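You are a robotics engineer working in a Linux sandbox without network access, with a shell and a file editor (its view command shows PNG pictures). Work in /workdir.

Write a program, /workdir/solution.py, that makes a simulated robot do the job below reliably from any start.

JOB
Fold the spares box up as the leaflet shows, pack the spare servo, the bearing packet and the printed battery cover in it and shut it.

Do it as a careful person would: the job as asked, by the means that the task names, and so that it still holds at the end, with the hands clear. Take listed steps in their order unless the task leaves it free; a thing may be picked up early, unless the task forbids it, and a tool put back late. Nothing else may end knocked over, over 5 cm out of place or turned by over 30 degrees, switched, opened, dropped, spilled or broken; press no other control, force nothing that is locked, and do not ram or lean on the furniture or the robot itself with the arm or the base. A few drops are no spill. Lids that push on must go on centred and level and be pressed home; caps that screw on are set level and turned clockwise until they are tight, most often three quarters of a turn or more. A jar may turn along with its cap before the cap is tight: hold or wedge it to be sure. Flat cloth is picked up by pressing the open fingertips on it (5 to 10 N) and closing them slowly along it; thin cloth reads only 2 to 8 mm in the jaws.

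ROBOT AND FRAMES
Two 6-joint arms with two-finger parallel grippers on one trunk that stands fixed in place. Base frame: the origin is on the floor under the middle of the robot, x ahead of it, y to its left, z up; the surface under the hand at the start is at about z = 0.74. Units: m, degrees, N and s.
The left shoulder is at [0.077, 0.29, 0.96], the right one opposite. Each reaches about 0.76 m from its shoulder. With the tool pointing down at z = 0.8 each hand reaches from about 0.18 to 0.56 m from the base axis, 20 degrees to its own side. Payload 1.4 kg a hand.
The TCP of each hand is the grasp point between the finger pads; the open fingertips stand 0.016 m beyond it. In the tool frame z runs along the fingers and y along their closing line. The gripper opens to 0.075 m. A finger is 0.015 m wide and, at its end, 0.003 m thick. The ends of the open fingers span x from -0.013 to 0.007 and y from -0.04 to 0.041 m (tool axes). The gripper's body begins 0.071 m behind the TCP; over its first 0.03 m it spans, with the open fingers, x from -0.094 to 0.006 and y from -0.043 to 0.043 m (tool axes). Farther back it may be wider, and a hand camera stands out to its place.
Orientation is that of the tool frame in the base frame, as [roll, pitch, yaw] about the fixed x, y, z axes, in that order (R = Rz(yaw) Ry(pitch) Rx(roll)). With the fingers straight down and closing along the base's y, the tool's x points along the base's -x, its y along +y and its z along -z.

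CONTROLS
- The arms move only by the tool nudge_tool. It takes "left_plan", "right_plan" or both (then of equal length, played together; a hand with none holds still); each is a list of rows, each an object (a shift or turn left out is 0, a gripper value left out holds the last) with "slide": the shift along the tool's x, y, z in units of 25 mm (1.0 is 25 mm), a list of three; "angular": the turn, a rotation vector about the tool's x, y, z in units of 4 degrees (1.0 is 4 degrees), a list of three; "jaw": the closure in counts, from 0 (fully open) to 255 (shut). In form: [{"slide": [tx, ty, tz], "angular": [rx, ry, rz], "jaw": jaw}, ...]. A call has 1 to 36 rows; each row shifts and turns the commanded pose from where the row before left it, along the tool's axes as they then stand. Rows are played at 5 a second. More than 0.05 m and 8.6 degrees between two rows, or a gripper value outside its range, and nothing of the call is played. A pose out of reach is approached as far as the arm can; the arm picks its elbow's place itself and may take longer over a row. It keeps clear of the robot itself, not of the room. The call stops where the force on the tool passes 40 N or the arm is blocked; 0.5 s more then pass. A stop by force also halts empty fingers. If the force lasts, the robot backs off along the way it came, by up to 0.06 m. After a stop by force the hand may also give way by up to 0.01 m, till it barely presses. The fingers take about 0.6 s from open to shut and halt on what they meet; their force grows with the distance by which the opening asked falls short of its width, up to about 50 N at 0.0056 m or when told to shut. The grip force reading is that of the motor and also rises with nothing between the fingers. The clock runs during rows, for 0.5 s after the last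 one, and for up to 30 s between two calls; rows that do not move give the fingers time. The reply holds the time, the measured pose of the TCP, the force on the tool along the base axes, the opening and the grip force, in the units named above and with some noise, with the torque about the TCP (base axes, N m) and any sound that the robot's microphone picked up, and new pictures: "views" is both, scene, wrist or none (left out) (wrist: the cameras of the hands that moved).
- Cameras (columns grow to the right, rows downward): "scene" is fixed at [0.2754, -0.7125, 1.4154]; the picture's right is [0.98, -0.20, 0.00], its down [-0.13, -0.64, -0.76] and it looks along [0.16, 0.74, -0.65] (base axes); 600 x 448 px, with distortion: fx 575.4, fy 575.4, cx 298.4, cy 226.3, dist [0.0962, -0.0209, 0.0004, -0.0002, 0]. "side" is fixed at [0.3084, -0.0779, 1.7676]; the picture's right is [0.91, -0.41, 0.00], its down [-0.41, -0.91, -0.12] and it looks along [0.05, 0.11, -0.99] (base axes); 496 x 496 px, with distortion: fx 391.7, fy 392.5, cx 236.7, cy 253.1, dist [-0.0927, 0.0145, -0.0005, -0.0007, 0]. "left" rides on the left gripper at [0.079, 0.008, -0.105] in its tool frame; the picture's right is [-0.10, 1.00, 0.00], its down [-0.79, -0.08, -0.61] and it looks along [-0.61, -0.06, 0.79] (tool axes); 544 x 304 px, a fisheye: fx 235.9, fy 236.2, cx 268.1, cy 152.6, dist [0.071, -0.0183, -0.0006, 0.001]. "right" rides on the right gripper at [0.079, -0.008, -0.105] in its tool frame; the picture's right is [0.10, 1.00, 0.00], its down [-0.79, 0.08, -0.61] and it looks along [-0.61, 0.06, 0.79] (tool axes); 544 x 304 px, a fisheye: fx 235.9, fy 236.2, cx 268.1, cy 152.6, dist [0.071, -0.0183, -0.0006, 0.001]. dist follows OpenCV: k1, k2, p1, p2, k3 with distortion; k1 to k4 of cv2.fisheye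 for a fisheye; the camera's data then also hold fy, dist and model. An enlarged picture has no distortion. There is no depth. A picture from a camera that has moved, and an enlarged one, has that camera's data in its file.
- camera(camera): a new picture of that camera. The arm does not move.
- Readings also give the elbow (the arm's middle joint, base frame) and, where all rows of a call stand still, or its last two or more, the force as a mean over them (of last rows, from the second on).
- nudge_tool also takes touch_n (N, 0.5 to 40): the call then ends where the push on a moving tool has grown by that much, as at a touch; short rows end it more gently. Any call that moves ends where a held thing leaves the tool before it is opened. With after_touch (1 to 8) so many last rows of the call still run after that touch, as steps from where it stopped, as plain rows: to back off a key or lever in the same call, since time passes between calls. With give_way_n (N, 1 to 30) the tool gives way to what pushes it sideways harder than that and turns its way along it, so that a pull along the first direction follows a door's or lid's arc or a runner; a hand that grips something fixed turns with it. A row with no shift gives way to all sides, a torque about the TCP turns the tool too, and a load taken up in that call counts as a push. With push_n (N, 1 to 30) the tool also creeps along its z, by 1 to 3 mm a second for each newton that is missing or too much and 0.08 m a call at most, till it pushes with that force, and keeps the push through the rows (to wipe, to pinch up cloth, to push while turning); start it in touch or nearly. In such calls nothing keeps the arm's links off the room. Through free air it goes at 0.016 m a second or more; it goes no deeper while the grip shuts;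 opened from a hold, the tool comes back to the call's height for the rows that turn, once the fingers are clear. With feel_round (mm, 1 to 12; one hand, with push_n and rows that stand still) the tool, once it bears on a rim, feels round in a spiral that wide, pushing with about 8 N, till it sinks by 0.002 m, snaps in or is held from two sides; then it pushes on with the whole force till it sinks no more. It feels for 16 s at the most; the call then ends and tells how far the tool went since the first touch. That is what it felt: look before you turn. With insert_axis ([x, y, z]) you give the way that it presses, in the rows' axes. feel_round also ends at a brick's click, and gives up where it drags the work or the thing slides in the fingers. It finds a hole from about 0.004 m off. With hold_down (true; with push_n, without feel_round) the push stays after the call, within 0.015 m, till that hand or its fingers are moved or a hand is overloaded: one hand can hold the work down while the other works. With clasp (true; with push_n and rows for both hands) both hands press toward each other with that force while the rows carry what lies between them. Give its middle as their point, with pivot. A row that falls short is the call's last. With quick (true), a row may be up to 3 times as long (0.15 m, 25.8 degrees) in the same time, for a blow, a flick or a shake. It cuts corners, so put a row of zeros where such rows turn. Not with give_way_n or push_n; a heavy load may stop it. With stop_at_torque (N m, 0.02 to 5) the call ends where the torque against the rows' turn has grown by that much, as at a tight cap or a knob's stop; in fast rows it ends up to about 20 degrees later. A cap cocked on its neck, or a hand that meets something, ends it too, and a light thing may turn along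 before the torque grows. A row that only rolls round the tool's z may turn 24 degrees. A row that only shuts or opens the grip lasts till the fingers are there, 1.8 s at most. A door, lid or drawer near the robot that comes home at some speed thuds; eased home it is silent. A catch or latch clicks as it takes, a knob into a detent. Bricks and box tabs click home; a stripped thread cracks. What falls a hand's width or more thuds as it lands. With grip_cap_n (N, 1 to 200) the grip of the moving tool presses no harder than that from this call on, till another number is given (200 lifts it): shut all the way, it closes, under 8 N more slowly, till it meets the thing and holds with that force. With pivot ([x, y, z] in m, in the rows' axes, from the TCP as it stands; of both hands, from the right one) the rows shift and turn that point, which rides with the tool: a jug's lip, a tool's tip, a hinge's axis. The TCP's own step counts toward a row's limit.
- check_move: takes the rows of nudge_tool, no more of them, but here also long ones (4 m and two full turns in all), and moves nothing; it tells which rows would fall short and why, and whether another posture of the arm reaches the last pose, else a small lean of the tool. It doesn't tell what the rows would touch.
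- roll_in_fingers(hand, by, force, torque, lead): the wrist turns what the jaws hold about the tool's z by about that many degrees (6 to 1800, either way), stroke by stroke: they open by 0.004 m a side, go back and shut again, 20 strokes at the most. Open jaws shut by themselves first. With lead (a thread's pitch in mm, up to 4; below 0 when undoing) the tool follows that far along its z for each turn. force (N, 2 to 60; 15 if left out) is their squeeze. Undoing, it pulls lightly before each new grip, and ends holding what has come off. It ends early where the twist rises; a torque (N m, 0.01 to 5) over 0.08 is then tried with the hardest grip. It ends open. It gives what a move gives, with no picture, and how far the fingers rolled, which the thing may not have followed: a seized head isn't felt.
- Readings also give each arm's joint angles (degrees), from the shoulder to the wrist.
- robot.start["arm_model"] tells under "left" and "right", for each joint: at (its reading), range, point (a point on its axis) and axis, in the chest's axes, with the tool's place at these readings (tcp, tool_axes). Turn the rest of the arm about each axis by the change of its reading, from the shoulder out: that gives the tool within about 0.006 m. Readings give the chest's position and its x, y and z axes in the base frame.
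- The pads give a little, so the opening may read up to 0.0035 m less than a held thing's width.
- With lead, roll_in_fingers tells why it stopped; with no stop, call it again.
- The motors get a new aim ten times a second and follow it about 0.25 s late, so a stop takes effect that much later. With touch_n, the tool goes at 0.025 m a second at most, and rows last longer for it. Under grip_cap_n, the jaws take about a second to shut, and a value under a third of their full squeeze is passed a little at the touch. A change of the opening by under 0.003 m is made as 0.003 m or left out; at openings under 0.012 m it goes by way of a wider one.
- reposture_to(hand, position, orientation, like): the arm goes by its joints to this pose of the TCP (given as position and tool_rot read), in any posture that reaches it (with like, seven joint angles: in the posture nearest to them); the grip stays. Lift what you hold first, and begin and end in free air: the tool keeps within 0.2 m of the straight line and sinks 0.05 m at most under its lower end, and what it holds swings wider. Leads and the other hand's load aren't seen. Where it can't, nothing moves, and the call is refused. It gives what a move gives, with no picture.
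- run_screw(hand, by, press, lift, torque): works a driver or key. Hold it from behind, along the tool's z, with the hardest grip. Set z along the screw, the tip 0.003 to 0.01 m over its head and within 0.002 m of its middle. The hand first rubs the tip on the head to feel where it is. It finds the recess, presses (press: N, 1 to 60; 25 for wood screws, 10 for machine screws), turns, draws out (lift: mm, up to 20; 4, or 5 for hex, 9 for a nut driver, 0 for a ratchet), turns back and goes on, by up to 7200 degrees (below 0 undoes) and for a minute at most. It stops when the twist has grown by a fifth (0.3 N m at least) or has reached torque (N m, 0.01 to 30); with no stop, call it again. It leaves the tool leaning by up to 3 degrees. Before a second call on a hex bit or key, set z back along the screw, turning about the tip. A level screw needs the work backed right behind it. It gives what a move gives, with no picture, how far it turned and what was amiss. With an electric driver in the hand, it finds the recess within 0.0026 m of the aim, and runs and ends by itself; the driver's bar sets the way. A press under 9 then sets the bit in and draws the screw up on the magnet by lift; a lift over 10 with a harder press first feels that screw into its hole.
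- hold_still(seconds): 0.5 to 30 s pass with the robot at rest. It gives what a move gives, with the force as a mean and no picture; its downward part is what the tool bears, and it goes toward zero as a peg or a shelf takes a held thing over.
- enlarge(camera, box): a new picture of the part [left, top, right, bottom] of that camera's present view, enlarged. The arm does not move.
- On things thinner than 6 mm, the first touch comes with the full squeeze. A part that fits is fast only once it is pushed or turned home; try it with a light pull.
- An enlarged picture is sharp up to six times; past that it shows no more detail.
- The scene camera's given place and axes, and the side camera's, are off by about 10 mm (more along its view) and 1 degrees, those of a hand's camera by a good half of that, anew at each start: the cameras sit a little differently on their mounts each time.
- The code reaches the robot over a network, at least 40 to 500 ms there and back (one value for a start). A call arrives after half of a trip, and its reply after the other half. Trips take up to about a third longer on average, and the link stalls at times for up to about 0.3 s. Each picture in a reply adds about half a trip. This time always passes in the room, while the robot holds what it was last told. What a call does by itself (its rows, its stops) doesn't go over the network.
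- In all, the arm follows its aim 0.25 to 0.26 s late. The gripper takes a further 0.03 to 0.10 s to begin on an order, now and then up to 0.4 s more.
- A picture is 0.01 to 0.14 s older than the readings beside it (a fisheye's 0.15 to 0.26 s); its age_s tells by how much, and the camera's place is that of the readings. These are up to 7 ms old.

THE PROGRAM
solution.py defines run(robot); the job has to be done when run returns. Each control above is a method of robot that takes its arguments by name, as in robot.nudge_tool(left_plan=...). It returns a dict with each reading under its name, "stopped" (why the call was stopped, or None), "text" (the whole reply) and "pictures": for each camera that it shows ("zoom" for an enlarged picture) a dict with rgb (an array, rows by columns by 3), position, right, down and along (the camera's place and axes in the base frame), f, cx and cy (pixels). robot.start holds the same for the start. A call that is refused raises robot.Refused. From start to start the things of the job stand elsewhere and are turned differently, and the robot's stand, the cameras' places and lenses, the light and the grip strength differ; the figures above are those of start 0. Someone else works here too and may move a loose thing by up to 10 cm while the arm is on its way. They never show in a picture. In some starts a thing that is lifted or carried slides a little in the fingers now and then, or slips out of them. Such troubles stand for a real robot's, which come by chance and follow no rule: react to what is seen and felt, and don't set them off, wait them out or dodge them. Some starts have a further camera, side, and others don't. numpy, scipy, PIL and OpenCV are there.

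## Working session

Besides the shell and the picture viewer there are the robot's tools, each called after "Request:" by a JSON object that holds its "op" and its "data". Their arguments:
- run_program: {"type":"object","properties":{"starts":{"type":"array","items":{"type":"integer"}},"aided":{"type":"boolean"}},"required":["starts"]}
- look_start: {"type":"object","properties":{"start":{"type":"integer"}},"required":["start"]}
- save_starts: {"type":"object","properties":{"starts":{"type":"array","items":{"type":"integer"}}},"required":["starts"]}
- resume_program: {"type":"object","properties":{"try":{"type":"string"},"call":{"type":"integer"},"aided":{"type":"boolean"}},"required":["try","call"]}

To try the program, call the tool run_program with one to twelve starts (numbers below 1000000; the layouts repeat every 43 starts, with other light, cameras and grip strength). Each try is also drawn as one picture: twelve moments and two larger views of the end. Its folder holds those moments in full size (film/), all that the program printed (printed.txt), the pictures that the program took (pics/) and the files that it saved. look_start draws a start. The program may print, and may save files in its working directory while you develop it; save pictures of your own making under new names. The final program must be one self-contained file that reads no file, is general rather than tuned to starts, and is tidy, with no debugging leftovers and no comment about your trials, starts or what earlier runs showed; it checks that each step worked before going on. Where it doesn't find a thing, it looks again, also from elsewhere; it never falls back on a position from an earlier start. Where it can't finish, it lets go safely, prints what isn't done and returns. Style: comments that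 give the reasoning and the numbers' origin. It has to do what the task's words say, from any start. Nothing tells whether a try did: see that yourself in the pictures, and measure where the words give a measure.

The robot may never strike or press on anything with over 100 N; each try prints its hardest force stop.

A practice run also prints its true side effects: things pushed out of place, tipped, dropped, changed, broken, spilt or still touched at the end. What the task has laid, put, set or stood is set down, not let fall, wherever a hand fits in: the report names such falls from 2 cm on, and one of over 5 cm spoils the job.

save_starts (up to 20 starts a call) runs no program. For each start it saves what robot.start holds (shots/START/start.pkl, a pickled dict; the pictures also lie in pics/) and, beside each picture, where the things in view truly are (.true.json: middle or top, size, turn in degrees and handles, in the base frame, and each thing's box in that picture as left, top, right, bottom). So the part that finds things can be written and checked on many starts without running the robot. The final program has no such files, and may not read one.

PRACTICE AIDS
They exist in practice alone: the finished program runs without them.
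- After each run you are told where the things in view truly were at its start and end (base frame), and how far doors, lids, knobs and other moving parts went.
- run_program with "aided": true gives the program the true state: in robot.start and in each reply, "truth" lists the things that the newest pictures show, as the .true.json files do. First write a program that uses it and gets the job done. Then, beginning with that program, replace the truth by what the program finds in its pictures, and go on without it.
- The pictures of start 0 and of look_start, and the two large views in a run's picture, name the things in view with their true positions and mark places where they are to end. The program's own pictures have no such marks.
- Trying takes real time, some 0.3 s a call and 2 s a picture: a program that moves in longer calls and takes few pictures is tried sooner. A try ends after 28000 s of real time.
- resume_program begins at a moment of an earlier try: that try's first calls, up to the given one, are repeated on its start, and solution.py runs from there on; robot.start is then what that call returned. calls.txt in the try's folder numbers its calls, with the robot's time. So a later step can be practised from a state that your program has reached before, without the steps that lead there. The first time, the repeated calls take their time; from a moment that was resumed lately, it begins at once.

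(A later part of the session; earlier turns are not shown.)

```bash
cd /workdir; cat src/a_base.py
```

```text
import re
from contextlib import suppress
from itertools import product

import cv2
import numpy as np
from scipy.optimize import least_squares
from scipy.spatial.transform import Rotation


# ------------------------------------------------------------------ geometry
# Lengths are in mm and angles in degrees; a pose is a 4 x 4 matrix.

def vec(*a):
    return np.array(a[0] if len(a) == 1 else a, float)


def rot(v):
    """Rotation matrix of a rotation vector."""
    return cv2.Rodrigues(np.radians(vec(v)))[0]


def rotvec(R):
    return Rotation.from_matrix(R).as_rotvec(degrees=True)


def Rx(a):
    return rot([a, 0, 0])


def Ry(a):
    return rot([0, a, 0])


def Rz(a):
    return rot([0, 0, a])


def pose(R=np.eye(3), p=(0, 0, 0)):
    M = np.eye(4)
    M[:3, :3], M[:3, 3] = R, p
    return M


def inv(M):
    return pose(M[:3, :3].T, -M[:3, :3].T @ M[:3, 3])


def apply(M, points):
    return np.asarray(points, float) @ M[:3, :3].T + M[:3, 3]


def about(point, R):
    """The turn R about a point."""
    return pose(R, vec(point) - R @ vec(point))


def twist(x):
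    return pose(rot(x[3:6]), x[:3])


def gap(a, b):
    """Shift and turn, in the outer frame, that lead from pose a to pose b."""
    return np.r_[b[:3, 3] - a[:3, 3], rotvec(b[:3, :3] @ a[:3, :3].T)]


def on_table(x, y, yaw):
    return pose(Rz(yaw), (x, y, TABLE))


def yaw_of(M):
    return np.degrees(np.arctan2(M[1, 0], M[0, 0]))


def route(a, b):
    """Nine poses on the table, in even steps from a to b."""
    d = gap(a, b)
    return [on_table(*(a[:2, 3] + t * d[:2]), yaw_of(a) + t * d[5]) for t in np.linspace(0, 1, 9)]


TABLE = 740.0
DOWN = np.diag([-1.0, 1.0, -1.0])        # fingers down, closing along y
MIRROR = np.diag([1.0, -1.0, 1.0, 1.0])  # makes a left-hand pose of a right-hand one
TIP = pose(p=(0, 0, 16))                 # the fingers' ends, seen from the TCP
OPEN = 75.0


class Failed(Exception):
    """A part of the job could not be done."""


class Stopped(Exception):
    """A move ended early: on a force, at the end of its reach, or as its load slipped out."""


# ---------------------------------------------------------------------- arms

def tool_step(a, b):
    """The TCP's shift and turn, in its own axes, between two poses of the fingertips."""
    return gap(np.eye(4), TIP @ inv(a) @ b @ inv(TIP))


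def as_row(x):
    return {'slide': (x[:3] / 25).round(5).tolist(), 'angular': (x[3:] / 4).round(5).tolist()}


class Arm:
    """One arm. Its poses are those of the point midway between the fingers' ends."""

    JOINTS = [0, 1, 3, 4, 5, 6]          # the model's third joint is a dummy
    # How far each joint trails its command in the direction it last moved (its friction
    # over its stiffness); found by comparing commanded with measured joint angles.
    TRAIL = vec(0.24, 0.94, 0.57, 0.62, 0.48, 0.41)
    # The joints' stiffness in N mm per radian: the slope of their torque over their lag.
    STIFFNESS = vec(80, 80, 80, 10, 10, 10) * 1e3
    wrench = np.zeros(6)                 # force (N) and torque (N mm) that the hand is to exert

    def __init__(self, name, start):
        self.name = name
        self.side = 1 if name == 'left' else -1
        model, chest = start['arm_model'][name], vec(start['chest position'])
        self.q0 = vec(model['at'])[self.JOINTS]
        self.range = vec(model['range'])[self.JOINTS]
        self.points = (vec(model['point'])[self.JOINTS] + chest) * 1e3
        self.axes = vec(model['axis'])[self.JOINTS]
        self.axes /= np.linalg.norm(self.axes, axis=1)[:, None]
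        axes = Rotation.from_matrix(vec(model['tool_axes']).T).as_matrix()
        self.home = pose(axes, (vec(model['tcp']) + chest) * 1e3) @ TIP
        self.offset = np.zeros(6)        # true joint angles minus the readings
        self.mount = np.eye(4)           # true camera pose in its nominal frame
        self.read(start)
        self.resync()

    def forward(self, q):
        """Pose and Jacobian (per degree) at the joint angles q."""
        M, points, axes = np.eye(4), [], []
        for point, axis, angle in zip(self.points, self.axes, q - self.q0):
            points.append(apply(M, point))
            axes.append(M[:3, :3] @ axis)
            M = M @ about(point, rot(axis * angle))
        M = M @ self.home
        return M, np.vstack([np.radians(np.cross(axes, M[:3, 3] - points)).T, vec(axes).T])

    def solve(self, target, q, margin=2.0):
        """Joint angles near q for a pose, a margin inside their range, and the miss in mm."""
        weight = vec(1, 1, 1, 2, 2, 2)
        low = self.range[:, 0] + self.offset + margin
        high = self.range[:, 1] + self.offset - margin
        for _ in range(30):
            M, J = self.forward(q)
            e, J = gap(M, target) * weight, J * weight[:, None]
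            if np.linalg.norm(e) < 0.05:
                break
            pull = J.T @ e
            J = J * ~((q <= low) & (pull < 0) | (q >= high) & (pull > 0))
            dq = np.linalg.solve(J.T @ J + 0.01 * np.eye(6), J.T @ e)
            if np.abs(dq).max() < 0.002:
                break
            q = np.clip(q + dq * min(1, 20 / np.abs(dq).max()), low, high)
        return q, np.linalg.norm(e)

    def read(self, reply):
        n = self.name
        R = Rotation.from_euler('xyz', reply[n + '_tool_rot'], degrees=True).as_matrix()
        self.reading = pose(R, vec(reply[n + '_position']) * 1e3) @ TIP
        self.q = vec(reply[n + '_joint angles'])[self.JOINTS]
        self.width = reply[n + '_gripper_width'] * 1e3
        self.grip = reply[n + '_finger_force']
        self.force = vec(reply[n + '_wrist_force'])

    def corrected(self, q, reading, offset):
        return self.forward(q + offset)[0] @ inv(self.forward(q)[0]) @ reading

    @property
    def now(self):
        """Where the fingertips truly are."""
        return self.corrected(self.q, self.reading, self.offset)

    @property
    def command(self):
        return self.sent, self.aim, self.aim_q, self.lead, self.wrench

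    @command.setter
    def command(self, state):
        self.sent, self.aim, self.aim_q, self.lead, self.wrench = state

    def resync(self):
        """After a stop the robot takes the measured pose for its command."""
        self.sent = self.reading
        self.aim, self.aim_q, self.lead = self.now, self.q + self.offset, np.zeros(6)
        self.wrench = np.zeros(6)

    def calibrate(self, offset, mount):
        self.aim_q = self.aim_q + offset - self.offset
        self.aim, self.offset, self.mount = self.forward(self.aim_q)[0], offset, mount

    def spring(self, q, wrench):
        """How far the joints' commands must lie beyond q for the hand to exert a wrench."""
        J = self.forward(q)[1]
        return np.degrees((np.degrees(J[:3].T) @ wrench[:3] + J[3:].T @ wrench[3:]) / self.STIFFNESS)

    def row(self, target, wrench):
        """The row that brings the fingertips to a pose and has them exert a wrench there."""
        q, _ = self.solve(target, self.aim_q)
        self.lead = np.clip(self.lead + 2 * (q - self.aim_q), -self.TRAIL, self.TRAIL)
        self.wrench = wrench
        x = tool_step(self.sent, self.forward(q - self.offset + self.lead + self.spring(q, wrench))[0])
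        # A row may go 50 mm and 8.6 degrees; what is left over goes into the next one.
        x /= max(1, np.linalg.norm(x[:3]) / 49, np.linalg.norm(x[3:]) / 8.5)
        self.aim, self.aim_q, self.sent = target, q, self.sent @ inv(TIP) @ twist(x) @ TIP
        return as_row(x)

    def facing(self, point):
        """The direction in which the arm points when it reaches for a point."""
        return np.degrees(np.arctan2(*(point[:2] - self.points[0, :2])[::-1]))

    def spans(self, target):
        """Whether a pose is within the joints' ranges, the elbow bent enough to be exact."""
        q, miss = self.solve(target, self.aim_q)
        return miss < 1 and q[2] > 33


class Way:
    """A waypoint: a pose (None stays), an opening (None stays), and a force that the point
    `finger` mm along the closing line is to exert. All are reached by degrees."""

    def __init__(self, pose=None, width=None, force=(0, 0, 0), finger=0.0):
        self.pose, self.width = pose, width
        self.wrench = np.r_[force, np.cross(pose[:3, 1] * finger, force) if finger else (0, 0, 0)]


class Body:
    """Both arms, moved through lists of fingertip poses."""

    def __init__(self, robot):
        self.robot = robot
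        self.left, self.right = Arm('left', robot.start), Arm('right', robot.start)
        self.arms = (self.left, self.right)
        self.reply = robot.start
        self.clicks = 0

    def call(self, control, **arguments):
        self.reply = getattr(self.robot, control)(**arguments)
        self.clicks += self.reply['text'].count('click')
        for arm in self.arms:
            if arm.name + '_position' in self.reply:
                arm.read(self.reply)
        return self.reply

    def reaches(self, arm, target):
        """Whether a hand can come down to a pose without meeting the robot itself."""
        if not arm.spans(target):
            return False
        end = arm.forward(arm.solve(target, arm.aim_q)[0] - arm.offset)[0]
        above = pose(p=(0, 0, 60)) @ end
        rows = [as_row(tool_step(a, b)) for a, b in ((arm.sent, above), (above, end))]
        return 'fall short' not in self.call('check_move', **{arm.name + '_plan': rows})['text']

    def move(self, paths, step=20.0, turn=6.0, rest=0, **options):
        """Plays {arm: [pose or Way, ...]}, at most step mm, turn degrees and 4 N a row."""
        paths = {arm: [w if isinstance(w, Way) else Way(w) for w in path] for arm, path in paths.items()}
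        rows = {arm: [] for arm in paths}
        opening = {arm: arm.width for arm in paths}
        for ways in zip(*paths.values()):
            legs = [(arm, way, arm.aim, gap(arm.aim, arm.aim if way.pose is None else way.pose), arm.wrench)
                    for arm, way in zip(paths, ways)]
            count = max(max(np.linalg.norm(d[:3]) / step, np.linalg.norm(d[3:]) / turn,
                            np.linalg.norm((way.wrench - wrench)[:3]) / 4) for _, way, _, d, wrench in legs)
            count = max(1, int(np.ceil(count - 1e-6)))
            for arm, way, first, d, wrench in legs:
                for t in np.arange(1, count + 1) / count:
                    row = arm.row(pose(rot(d[3:] * t) @ first[:3, :3], first[:3, 3] + d[:3] * t),
                                  wrench + (way.wrench - wrench) * t)
                    if way.width is not None:
                        asked = opening[arm] + (way.width - opening[arm]) * t
                        row['jaw'] = int(round(255 * np.clip(1 - asked / OPEN, 0, 1)))
                    rows[arm].append((row, arm.command))
                if way.width is not None:
                    opening[arm] = way.width
        for arm in paths:
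            rows[arm] += [(arm.row(arm.aim, arm.wrench), arm.command) for _ in range(rest)]
        for first in range(0, len(rows[arm]), 36):
            plans = {arm.name + '_plan': [row for row, _ in rows[arm][first:first + 36]] for arm in paths}
            reply = self.call('nudge_tool', **plans, **options)
            short = dict(re.findall(r'(left|right) hand out of reach\D*(\d+)', reply['text']))
            if reply['stopped'] or short:
                for arm in self.arms:
                    if reply['stopped'] or arm.name in short:
                        arm.resync()
                    elif arm in paths:   # a row that falls short is the last for both hands
                        arm.command = rows[arm][first + min(map(int, short.values())) - 1][1]
                raise Stopped(reply['stopped'] or 'out of reach')
```

```bash
cd /workdir; cat src/c_steps.py
```

```text
# ------------------------------------------------------------ hands and eyes
# Hand poses are written for the right hand and mirrored for the left.

def tips(u, v, z, R=DOWN, finger=0.0):
    """The hand's pose that puts the point `finger` mm along the closing line at (u, v, z)."""
    return pose(R, vec(u, v, z) - R[:, 1] * finger)


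def mirrored(arm, M):
    return MIRROR @ M @ MIRROR if arm.side > 0 else M


def raised(M, by):
    return pose(p=(0, 0, by)) @ M


def cos(a):
    return np.cos(np.radians(a))


def sin(a):
    return np.sin(np.radians(a))


def rest_of(most):
    """The angle to which a crease springs back from `most`; measured from 65 to 172 degrees."""
    return 0.545 * (most - 7.5)


PARK = tips(290, -270, 900, Rx(10) @ DOWN)
ASTRIDE = Ry(10) @ DOWN                          # on a side wall, clear of the back ears
FORWARD = Ry(-42) @ Rx(28) @ Rz(90) @ DOWN       # at the box's front, clear of the robot's stand


class Worker(Body):
    """The robot with what it knows: the box's pose, its creases' angles and the items."""

    def __init__(self, robot):
        super().__init__(robot)
        self.box, self.angles = on_table(400, 0, 0), dict.fromkeys(PANELS, 0.0)
        self.items = list_items()

    def other(self, arm):
        return self.left if arm is self.right else self.right

    def at(self, arm, *place, **options):
        """A pose given in the box's frame."""
        return self.box @ mirrored(arm, tips(*place, **options))

    def way(self, arm, place, R=DOWN, width=None, finger=0.0, force=(0, 0, 0)):
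        """A waypoint given in the box's frame."""
        force = self.box[:3, :3] @ (vec(force) * (1, -arm.side, 1))
        return Way(self.at(arm, *place, R, finger), width, force, -finger * arm.side)

    def tip(self, arm, finger=0.0):
        """Where a point of the closing line is, in the box's frame as the right hand has it."""
        return apply(mirrored(arm, inv(self.box) @ arm.now), (0, finger, 0))

    def travel(self, paths, **options):
        self.move(paths, step=30, turn=7, **options)

    def park(self, *arms):
        self.travel({arm: [Way(mirrored(arm, PARK), OPEN)] for arm in arms or self.arms})

    def back_off(self):
        """Lets go of the card and draws each hand out along its fingers, then up and aside."""
        self.move({arm: [Way(arm.now, max(arm.width, 30))] for arm in self.arms}, rest=3)
        for arm in self.arms:
            for lift in (False, True):
                short = max(TABLE + 130 - arm.aim[2, 3], 0)
                with suppress(Stopped):
                    self.move({arm: [raised(arm.aim, short) if lift else
                                     arm.aim @ pose(p=(0, 0, -min(short, 45)))]}, step=12)
        for arm in sorted(self.arms, key=lambda arm: -arm.aim[1, 3] * arm.side):
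            self.park(arm)

    def slide(self, paths, press):
        """Presses shut fingertips on a thing and draws it along {arm: poses}: they grip it better
        than the table does, whose friction (0.6) the soft arms are told to pull against."""

        def pulling(a, b):
            d = gap(a, b)[:2]
            return Way(b, force=(*(0.55 * press * d / max(np.linalg.norm(d), 1)), -press))

        def play(legs, **options):
            self.move({arm: legs(path) for arm, path in paths.items()}, **options)

        play(lambda path: [Way(raised(path[0], z), 0) for z in (70, 12)], turn=7, grip_cap_n=200)
        play(lambda path: [path[0], Way(path[0], force=(0, 0, -press))], step=3)
        self.note('pressed', *paths)
        play(lambda path: [pulling(a, b) for a, b in zip(path, path[1:])], step=6, rest=2)
        self.note('slid', *paths)
        play(lambda path: [Way(path[-1], force=(0, 0, -3)), *(raised(path[-1], z) for z in (3, 15, 80))])

    def view_from(self, places):
        """Takes the hands to {arm: pose} and returns their cameras' pictures from there."""
        self.travel({arm: [Way(M, OPEN)] for arm, M in places.items()}, rest=3, views='wrist')
        shown = self.reply.get('pictures', {})
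        return [Picture(shown.get(arm.name) or self.call('camera', camera=arm.name)['pictures'][arm.name], arm)
                for arm in places]

    def survey(self, ahead=0):
        """Pictures of the table from above; what the fingers hide in one, the next one shows."""
        return [picture for M in (tips(250 + ahead, -140, 960), tips(390, -200 + ahead, 930), PARK)
                for picture in self.view_from({arm: mirrored(arm, M) for arm in self.arms})]

    def learn_arms(self):
        """Finds the blank and uses its outline to learn where hands and cameras truly are."""
        pictures = []
        for ahead in (0, 50):
            pictures += self.survey(ahead)
            self.box, score = match_blank(pictures[-6:], self.box, 200, 60)
            self.note(f'blank {score:.2f}')
            if score < 0.35:
                continue
            for arm in self.arms:
                for M in (tips(300, -80, 950), tips(360, -120, 815, Rx(-18) @ DOWN),
                          tips(360, -30, 820, Rx(45) @ DOWN), tips(460, -90, 820, Ry(-15) @ DOWN),
                          tips(340, -40, 825, Rz(90) @ DOWN), tips(340, -60, 830, Rx(35) @ Rz(90) @ DOWN)):
                    pictures += self.view_from({arm: mirrored(arm, M)})
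                self.park(arm)
            self.box, share = calibrate(pictures[-18:], self.box)
            self.note(f'cal {share:.2f}')
            if share > 0.6:
                return
        raise Failed('the flat blank was not found')

    def over_box(self, u, apart=105, height=300):
        """Pictures of the box about its point u. The cameras see it 17 degrees off the fingers'
        direction, in the half of the picture that the fingers leave free."""
        x, y, _ = apply(self.box, (u, 0, 0))
        tilt = np.clip((x - 380) / 8, 0, 30)
        R = Ry(-tilt) @ DOWN
        behind = height * sin(tilt + 17) / cos(tilt + 17)
        return self.view_from({arm: pose(R, vec(max(x - behind, 190), y + apart * arm.side, TABLE + height)
                                         - R @ (79, 0, -121)) for arm in self.arms})

    def look(self, *names, u=0):
        """Measures the box's pose and the named creases, and notes where the items lie."""
        pictures = self.over_box(u)
        self.park()
        self.measure(pictures, names)
        self.mark_card(pictures)
        for item in self.items:
            locate(item, pictures, self.table, 0.75)

    def mark_card(self, pictures):
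        for picture in pictures:
            picture.panels = {name: self.box @ M for name, M in fold(self.angles).items()}
        return pictures


# ------------------------------------------------------------------- folding

class Folder(Worker):
    """The moves on the card. All creases spring back, so each is bent well past its angle."""

    def hold(self, arm, u=0, v=-40, lean=0, width=56):
        """Presses the card down with two fingertips, the hand leaning out of the other's way."""
        R = Ry(-lean) @ Rx(30) @ Rz(90) @ DOWN
        self.travel({arm: [self.way(arm, p, R, width) for p in ((u, v - 30, 110), (u, v, 50), (u, v, 12))]})
        self.move({arm: [self.way(arm, (u, v, 1), R)]}, step=3)
        self.move({arm: [self.way(arm, (u, v, 0), R, force=(0, 0, -22))]})
        self.note('hold', arm)

    def unhold(self, arm):
        """The working hand leaves first, then the holding one."""
        self.park(self.other(arm))
        self.move({arm: [raised(arm.aim, 2), raised(arm.aim, 50), pose(p=(0, 30 * arm.side, 110)) @ arm.aim]}, step=15)
        self.park(arm)

    def drag(self, places):
        """Slides the flat blank through a list of poses, a hand on each of its side panels."""

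        def path(arm):
            points = [apply(M, (10, 108 * arm.side, CARD)) for M in places]
            farthest = max(np.linalg.norm(point[:2] - arm.points[0, :2]) for point in points)
            lean = np.clip((farthest - 410) / 3.3, 0, 30)        # each degree adds 3.3 mm of reach
            return [pose(Ry(-lean) @ Rx(-15 * arm.side) @ DOWN, point) for point in points]

        self.slide({arm: path(arm) for arm in self.arms}, 9)
        self.box = places[-1]

    def fold_up(self, arm, name, u, hinge, depth, length, most, lean, extra):
        """Folds a panel, `length` long and from v = -hinge to depth mm farther out, up and over.

        A crease yields at about 1 N mm for each mm of its length; that sets the push."""

        def finger(angle, radius, tilt, along=0.0, across=0.0, down=0.0, width=OPEN):
            c, s = cos(angle), sin(angle)
            R = Rx(tilt) @ Ry(-lean * np.clip(angle / 90 - 0.5, 0, 1)) @ DOWN
            return self.way(arm, (u, -hinge - radius * c, radius * s), R, width, -width / 2,
                            (0, along * c + across * s, across * c - along * s - down))

        def lifted():
            """One stroke that pushes against the flat panel's edge and takes it up by friction.
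            A stroke that slips still leaves the edge higher, and a later one holds."""
            self.move({arm: [finger(14, depth + 9, 9)]})
            self.move({arm: [finger(0, depth + 5, 9), finger(0, depth + 5, 9, down=4)]}, step=3)
            self.move({arm: [finger(0, depth, 9, along=8, down=4)]}, step=2, rest=1)
            self.move({arm: [finger(a, depth, 9 + 0.6 * a, along=7, across=length / depth * min(a / 13, 1))
                             for a in (5, 12, 19, 26, 33)]}, turn=8)
            _, v, z = self.tip(arm, -OPEN / 2)
            self.note(f'r {depth - np.hypot(v + hinge, z):.0f}', arm)
            if np.hypot(v + hinge, z) > depth - 10:
                return True
            self.move({arm: [finger(40, depth + 20, 15)]})
            return False

        self.travel({arm: [finger(40, depth + 45, 9)]})
        if self.angles[name] > 12:
            below = np.clip(self.angles[name] - 25, 3, 40)
            self.move({arm: [finger(below, depth + 14, 15), finger(below, depth - 8, 25), finger(45, depth - 8, 25)]}, step=8)
        elif not any(lifted() for _ in range(6)):
            self.travel({arm: [finger(60, depth + 45, 25)]})
            return
        radius = depth - 10
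        self.move({arm: [finger(a, radius, np.interp(a, (130, 170), (25, 15)), width=20,
                                across=1.1 * length / radius + extra * np.clip((a - 130) / 25, 0, 1))
                         for a in np.linspace(55, most, 12)]}, step=7, rest=3)
        self.note('most', arm)
        self.move({arm: [finger(a, radius + 2, 25, width=20) for a in np.linspace(most - 20, 65, 5)]
                   + [finger(60, depth + 45, 25)]}, step=14)
        self.note('folded', arm)

    def fold_side(self, arm):
        """The last degrees take 7 N more: the ears then meet the base and are bent outward."""
        self.hold(self.other(arm), 10)
        self.fold_up(arm, arm.name + ' side', 0, 86, 54, 120, 168, 0, 7)
        self.unhold(self.other(arm))

    def fold_wing(self, arm):
        self.hold(self.other(arm), 170, lean=5)
        self.fold_up(arm, arm.name + ' wing', 182, 82.4, 47.1, 106, 176, 12, 3)
        self.unhold(self.other(arm))

    def on_wall(self, arm, side, u, z, width=None, R=ASTRIDE, ear=(0, 0), press=0):
        """A waypoint with the jaws astride a side wall that stands at `side` degrees, or astride
        its ear = (end, angle)."""
        M = about((0, -86, CARD / 2), Rx(90 - side)) @ about((59.7 * ear[0], -86, 0), Rz(ear[0] * ear[1])) \
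            @ tips(u, -86, z, R)
        return Way(self.box @ mirrored(arm, M), width, (0, 0, -press))

    def turn_ear(self, arm, end, first, start, most, R=DOWN, out=45):
        """Takes an ear that stands at `first` degrees by its faces, the jaws set for `start`
        degrees, and turns it to `most`. Merely pushing it would lean the side wall in."""
        side, rest = self.angles[arm.name + ' side'], rest_of(most)

        def jaws(side, angle, z, width, askew=0):
            return self.on_wall(arm, side, end * (59.7 + out), z, width, Rz(end * askew) @ R, (end, angle))

        self.travel({arm: [self.way(arm, (70 * end, -90, 110)), jaws(side, first, 100, 44, start - first),
                           jaws(side, first, 70, 44, start - first)]})
        self.move({arm: [jaws(side, first, 24, 44, start - first)]}, step=12)
        self.move({arm: [jaws(side, start, 24, 0)]}, step=3, rest=4, grip_cap_n=200)
        self.move({arm: [jaws(83, a, 24, 0) for a in np.linspace(start, most, int((most - start) / 6) + 1)]}, turn=7, rest=2)
        self.note('turned', arm)
        self.move({arm: [jaws(80, a, 24, 0) for a in np.linspace(most, rest, int((most - rest) / 7) + 1)]}, turn=8)
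        self.move({arm: [jaws(side, rest, z, 24) for z in (24, 24, 85)]}, step=18)
        self.note('ear', arm)

    def fold_back_ear(self, arm):
        """The wrist can turn this ear only to 120 degrees; it is then pinched against its wall."""
        wall = -86 - 54 * cos(self.angles[arm.name + ' side'])

        def jaws(u, width, z=26, outer=wall - 7, push=0):
            R = Ry(-np.interp(u, (80, 105), (0, 8))) @ DOWN      # the lean adds to the reach
            return self.way(arm, (u, outer, z), R, width, -width / 2, (-push, 0, 0))

        # The front wall may overhang the table, so the box is held by its other side, leaned out.
        self.grip_walls(self.other(arm), u=-15, upright=73, press=18)
        ear = self.angles[arm.name + ' back ear']
        if ear < 50:
            self.turn_ear(arm, 1, ear, ear, 120, out=30)
        self.move({arm: [jaws(105, 42, 85), jaws(105, 42)]}, step=18, turn=8)
        self.move({arm: [jaws(80, 42), jaws(55, 44, push=2.5), jaws(22, 44, push=2)]}, step=6)
        self.move({arm: [jaws(20, 24, outer=-92), jaws(18, 0, outer=-89)]}, step=6, rest=4, grip_cap_n=25)
        self.note('pinched', arm)
        self.move({arm: [jaws(22, 42), jaws(55, 46), jaws(74, 46), jaws(74, 46, 95)]}, step=12)
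        self.park(arm)
        self.let_go(self.other(arm), u=-15, upright=self.angles[self.other(arm).name + ' side'])

    def fold_front_ear(self, arm):
        """Two grips, the second with the hand turned round, fit the wrist's range."""
        self.hold(self.other(arm), 112, width=30)
        ear = self.angles[arm.name + ' front ear']
        if ear < 15:
            self.turn_ear(arm, -1, ear, ear, 60)
            ear = rest_of(60) - 3
        self.turn_ear(arm, -1, ear, max(ear, 55), 167, Rz(180) @ DOWN, 42)
        self.travel({arm: [self.way(arm, (-50, -110, 120), Rz(45) @ DOWN)]})
        self.unhold(self.other(arm))

    def grip_walls(self, *arms, u=0, z=24, R=ASTRIDE, upright=92, press=0):
        """Takes side walls from above and stands them upright."""

        def jaws(width, *heights):
            return {arm: [self.on_wall(arm, self.angles[arm.name + ' side'], u, h, width, R) for h in heights]
                    for arm in arms}

        self.travel(jaws(40, 105, 68))
        self.move(jaws(40, z), step=12)
        self.move(jaws(0, z), rest=4, grip_cap_n=200)
        self.move({arm: [self.on_wall(arm, upright, u, z, 0, R, press=press)] for arm in arms})
        self.note('wall', *arms)

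    def let_go(self, *arms, u=0, z=24, R=ASTRIDE, upright=89):
        self.move({arm: [self.on_wall(arm, upright, u, h, width, R) for h, width in ((z, 0), (z, 36), (z, 36), (z + 75, 36))]
                   for arm in arms})

    def carry(self, goal):
        """Slides the box to a new place by a side wall."""
        arm = max(self.arms, key=lambda arm: (self.angles[arm.name + ' side'] > 60, self.box[1, 3] * arm.side))
        self.grip_walls(arm, upright=90)
        self.move({arm: [goal @ inv(self.box) @ arm.aim]}, step=8, turn=3, rest=1)
        self.box = goal
        self.let_go(arm)

    def tip_over(self, arms, end, most, shift):
        """Tips the box, held by its side walls, onto its front or back wall (end -1 or 1) and
        back. That bends the wall's crease. The box is slid `shift` mm to keep the hands in reach."""
        held = {arm: inv(self.box) @ arm.aim for arm in arms}

        def tipped(arm, angle):
            M = self.box @ pose(p=(shift * (1 - cos(angle)) / (1 - cos(most)), 0, 0)) \
                @ about((62 * end, 0, CARD / 2), Ry(angle * end))
            return Way(M @ held[arm], force=(0, 0, -angle / 23 / len(arms)))

        self.move({arm: [tipped(arm, a) for a in np.linspace(0, most, 19)] for arm in arms}, rest=2)
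        self.note('tipped', *arms)
        self.move({arm: [tipped(arm, a) for a in np.linspace(most, 0, 16)] for arm in arms}, rest=1)

    def crease_front(self):
        self.grip_walls(*self.arms, upright=88)
        self.tip_over(self.arms, -1, 75, 89)
        self.let_go(*self.arms, upright=88)

    def crease_back(self):
        grip = dict(u=20, z=30, R=Ry(-54) @ DOWN, upright=90)
        arm = self.left if self.box[1, 3] > 0 else self.right
        self.grip_walls(arm, **grip)
        self.tip_over([arm], 1, 88, 250 - self.box[0, 3])
        self.let_go(arm, **grip)

    def roll_front(self, arm, v=-45):
        """One hand raises the front wall and rolls the inner wall over it till the tabs lock."""

        def far_tip(u, z, width, lean=0, tilt=20, push=(0, 0)):
            return self.way(arm, (u, v, z), Ry(-lean) @ Rx(tilt) @ Rz(90) @ DOWN, width, -width / 2, (push[0], 0, push[1]))

        def rolled(angle, radius):
            """The far finger leads the inner wall round; the near one backs the front wall."""
            s, c = sin(angle), cos(angle)
            u = -62 + 5 * sin(angle / 2) + radius * s - 2.3 * c
            z = 54.8 + 5 * cos(angle / 2) + radius * c + 2.3 * s
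            push = min(40 + 4 * angle, 160) / radius
            width = u + 64 + 14 * np.clip((135 - angle) / 25, 0, 1)
            return far_tip(u, z, max(width, 0), np.interp(angle, (0, 120), (12, 0)), push=(push * max(c, 0), -push * s))

        self.grip_walls(self.other(arm), press=12)
        self.move({arm: [far_tip(-168, 110, 0, 10, 10), far_tip(-168, 54, 0, 10, 10)]}, turn=7)
        self.move({arm: [far_tip(-141, 62, 0, 12, 15), far_tip(-111, 88, 0, 12, push=(1, 0)),
                         far_tip(-88, 100, 0, 12, push=(1.5, 0)), rolled(0, 44)]}, step=7)
        self.note('raised', arm)
        for first in range(0, 150, 30):
            self.move({arm: [rolled(a, np.interp(a, (60, 150), (44, 38))) for a in first + vec(10, 20, 30)]}, step=4)
            self.note(f'roll {first + 30}', arm)
        self.move({arm: [far_tip(-49, 19, 16)]}, step=3, grip_cap_n=200)
        # A hard pinch brings the tabs over their slots; a lighter one, drawn down, seats them.
        before = self.clicks
        for _ in range(2):
            self.move({arm: [far_tip(-60, 19, 0)]}, step=2, rest=3, grip_cap_n=200)
            self.note('shut', arm)
            self.move({arm: [far_tip(-60, 19, 0)]}, rest=3, grip_cap_n=16)
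            for z, push in ((17, 12), (13, 20), (9, 22)):
                self.move({arm: [far_tip(-59.5, z, 0, push=(0, -push))]}, step=2, rest=1)
                self.note(f'down {z}', arm)
            self.move({arm: [far_tip(-59.5, 12, 0)]})
            if self.clicks >= before + 2:
                break
            self.move({arm: [far_tip(-55, 12, 14), far_tip(-55, 26, 14)]}, step=4)
        self.move({arm: [Way(width=30)]}, rest=2)
        self.move({arm: [raised(arm.aim, 80)]})
        self.park(arm)
        self.let_go(self.other(arm))

    def crease_flap(self, arm):
        """One hand tips the box, the other gets a finger under the flap and bends it to 89
        degrees. It then rests at 45 and keeps the spring that later holds the lid shut."""
        holder = self.other(arm)

        def spatula(place, force=(0, 0, 0)):
            return self.way(arm, place, Rz(-25) @ Rx(65) @ DOWN, OPEN, -OPEN / 2, force)

        def behind(angle, push=0.0):
            c, s = cos(angle), sin(angle)
            radius, off = np.interp(angle, (20, 90), (36, 30)), np.interp(angle, (20, 45, 90), (11, 18, 16))
            return spatula((232.5 + radius * c + off * s, -50, radius * s - off * c), (-push * s, 0.3 * push, push * (c + 0.5)))

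        self.grip_walls(holder)
        upright = holder.aim
        self.move({holder: [self.box @ about((-62, 0, 0), Ry(-7)) @ inv(self.box) @ upright]}, turn=3)
        self.travel({arm: [spatula((230, -130, 90)), spatula((252, -100, 12))]})
        self.move({arm: [spatula((272, -50, 5))]}, step=8, rest=1)
        self.note('under', arm)
        self.move({holder: [upright]}, turn=3)
        self.let_go(holder, upright=90)
        self.hold(holder, 160, -30, lean=5, width=30)
        for angle in (40, 55, 65, 72, 79):
            self.move({arm: [behind(angle, 2)]}, step=5, rest=2)
        self.note('flap most', arm)
        self.move({arm: [behind(45), spatula((262, -105, 25)), spatula((240, -130, 90))]}, step=14)
        self.unhold(holder)

    def on_lid(self, arm, rise, press=0):
        """Shut fingers on the lid's outer face, the lid `rise` degrees above shut."""
        c, s = cos(rise), sin(rise)
        off, radius = 2.5 + 4.5 * s, np.interp(rise, (45, 80), (86, 100))
        R = Rz(np.interp(rise, (60, 90), (15, 5))) @ Rx(np.interp(rise, (0, 40), (40, 60))) @ DOWN
        return self.way(arm, (62 - radius * c + off * s, -58, 54.8 + radius * s + off * c), R,
                        force=(-np.interp(rise, (30, 50), (0, 1)), 0, -press - np.interp(rise, (0, 60, 90), (2, 1.5, 0))))

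    def swing_lid(self, arm):
        """One hand backs the front wall, or the box would slide, while the other brings the back
        wall up and the lid over, till the wings are inside."""
        holder, lid = self.other(arm), self.angles['lid']

        def brace(u, z, v=58):
            return self.way(holder, (u, v, z), FORWARD, 0)

        def under(back, v=-58):
            radius, angle = np.interp(back, (17, 90), (106, 96)), back + lid
            return self.way(arm, (62 + 54 * cos(back) + radius * cos(angle), v, 54 * sin(back) + radius * sin(angle)),
                            Rz(np.interp(angle, (45, 90), (-20, 5))) @ Rx(60) @ DOWN, 0)

        self.travel({holder: [brace(-70, 120, -60), brace(-74, 75), brace(-74, 46)]})
        self.move({holder: [brace(-66, 46)]}, step=3, rest=1)
        self.note('held', holder)
        first = max(self.angles['back'] - 14, 5)
        self.travel({arm: [under(max(first, 40), -150)]})
        self.move({arm: [under(first, -115)]}, step=12, turn=7)
        self.move({arm: [under(a) for a in np.linspace(first, 75, 8)]}, step=8)
        self.note('chain', arm, holder)
        self.move({arm: [self.on_lid(arm, a) for a in np.linspace(max(87 - lid, 38), 38, 8)]}, step=6)
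        self.note('over', arm, holder)
        self.move({holder: [brace(-76, 46), brace(-78, 50, -105), brace(-85, 125, -110)]})
        self.move({arm: [self.on_lid(arm, 34)]}, step=6)
        self.note('down', arm)

    def tuck_flap(self, arm, v=25):
        """One hand takes the corner of lid and flap between its open fingers and bends the flap
        in behind the front wall, against the other hand as a post. That one then shuts the lid.
        The lid springs open unless one of them bears on it all the time."""
        backer, rest = self.other(arm), self.angles['flap']

        def along(a):
            return vec(-cos(a), 0, sin(a))

        def on_flap(rise, bend, off=0.0, width=36):
            push = -2.2 * np.clip((bend - rest) / (90 - rest), 0, 1) * along(rise - bend + 90)
            place = vec(63, v, 54.8) + 116.5 * along(rise) + 33 * along(rise - bend) + (4 + off) * along(rise - bend + 90)
            return self.way(arm, place, FORWARD, width, width / 2, push)

        def post(u, z=44, push=0):
            return self.way(backer, (u, -v, z), Rz(15) @ Rx(45) @ DOWN, 0, force=(-push, 0, 0))

        self.move({arm: [self.way(arm, (-75, -40, 155), FORWARD, 36), on_flap(31, rest, 15)]}, turn=7)
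        self.move({arm: [on_flap(31, rest)]}, step=4, rest=1)
        self.tell('touch', arm)
        self.move({backer: [self.on_lid(backer, a, -2) for a in (38, 48)], arm: [on_flap(31, rest + 10)] * 2}, step=5)
        self.move({backer: [post(70, 125), post(92, 80), post(86)]}, turn=7)
        self.move({backer: [post(73)]}, step=3, rest=1)
        self.tell('backed', arm)
        # The flap's end clears the wall from 101 degrees on; past 120 it would lose its spring.
        for rise, bend, width in ((31, 75, 36), (31, 92, 36), (30, 103, 36), (27, 106, 34), (23, 101, 28)):
            self.move({arm: [on_flap(rise, bend, width=width)], backer: [post(73, push=1)]}, step=3, rest=1)
            self.tell(f'{rise} {bend}', arm)
        self.move({backer: [post(82), post(80, 80), self.on_lid(backer, 36, -2)]}, step=15)
        self.move({backer: [self.on_lid(backer, 17)]}, step=4, rest=1)
        self.tell('on lid', arm)
        self.move({arm: [arm.aim @ pose(p=(0, 0, -25)), self.way(arm, (-85, -30, 130), FORWARD)]}, step=10)
        self.tell('released', arm)
        self.move({backer: [self.on_lid(backer, rise, press) for rise, press in ((10, 0), (4, 1), (2, 1))]}, step=3, rest=2)
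        self.tell('pressed', arm)
        self.move({backer: [self.on_lid(backer, rise, -2) for rise in (3, 10, 30)]}, step=5)
        self.travel({backer: [raised(backer.aim, 40)]})
        self.park()
```

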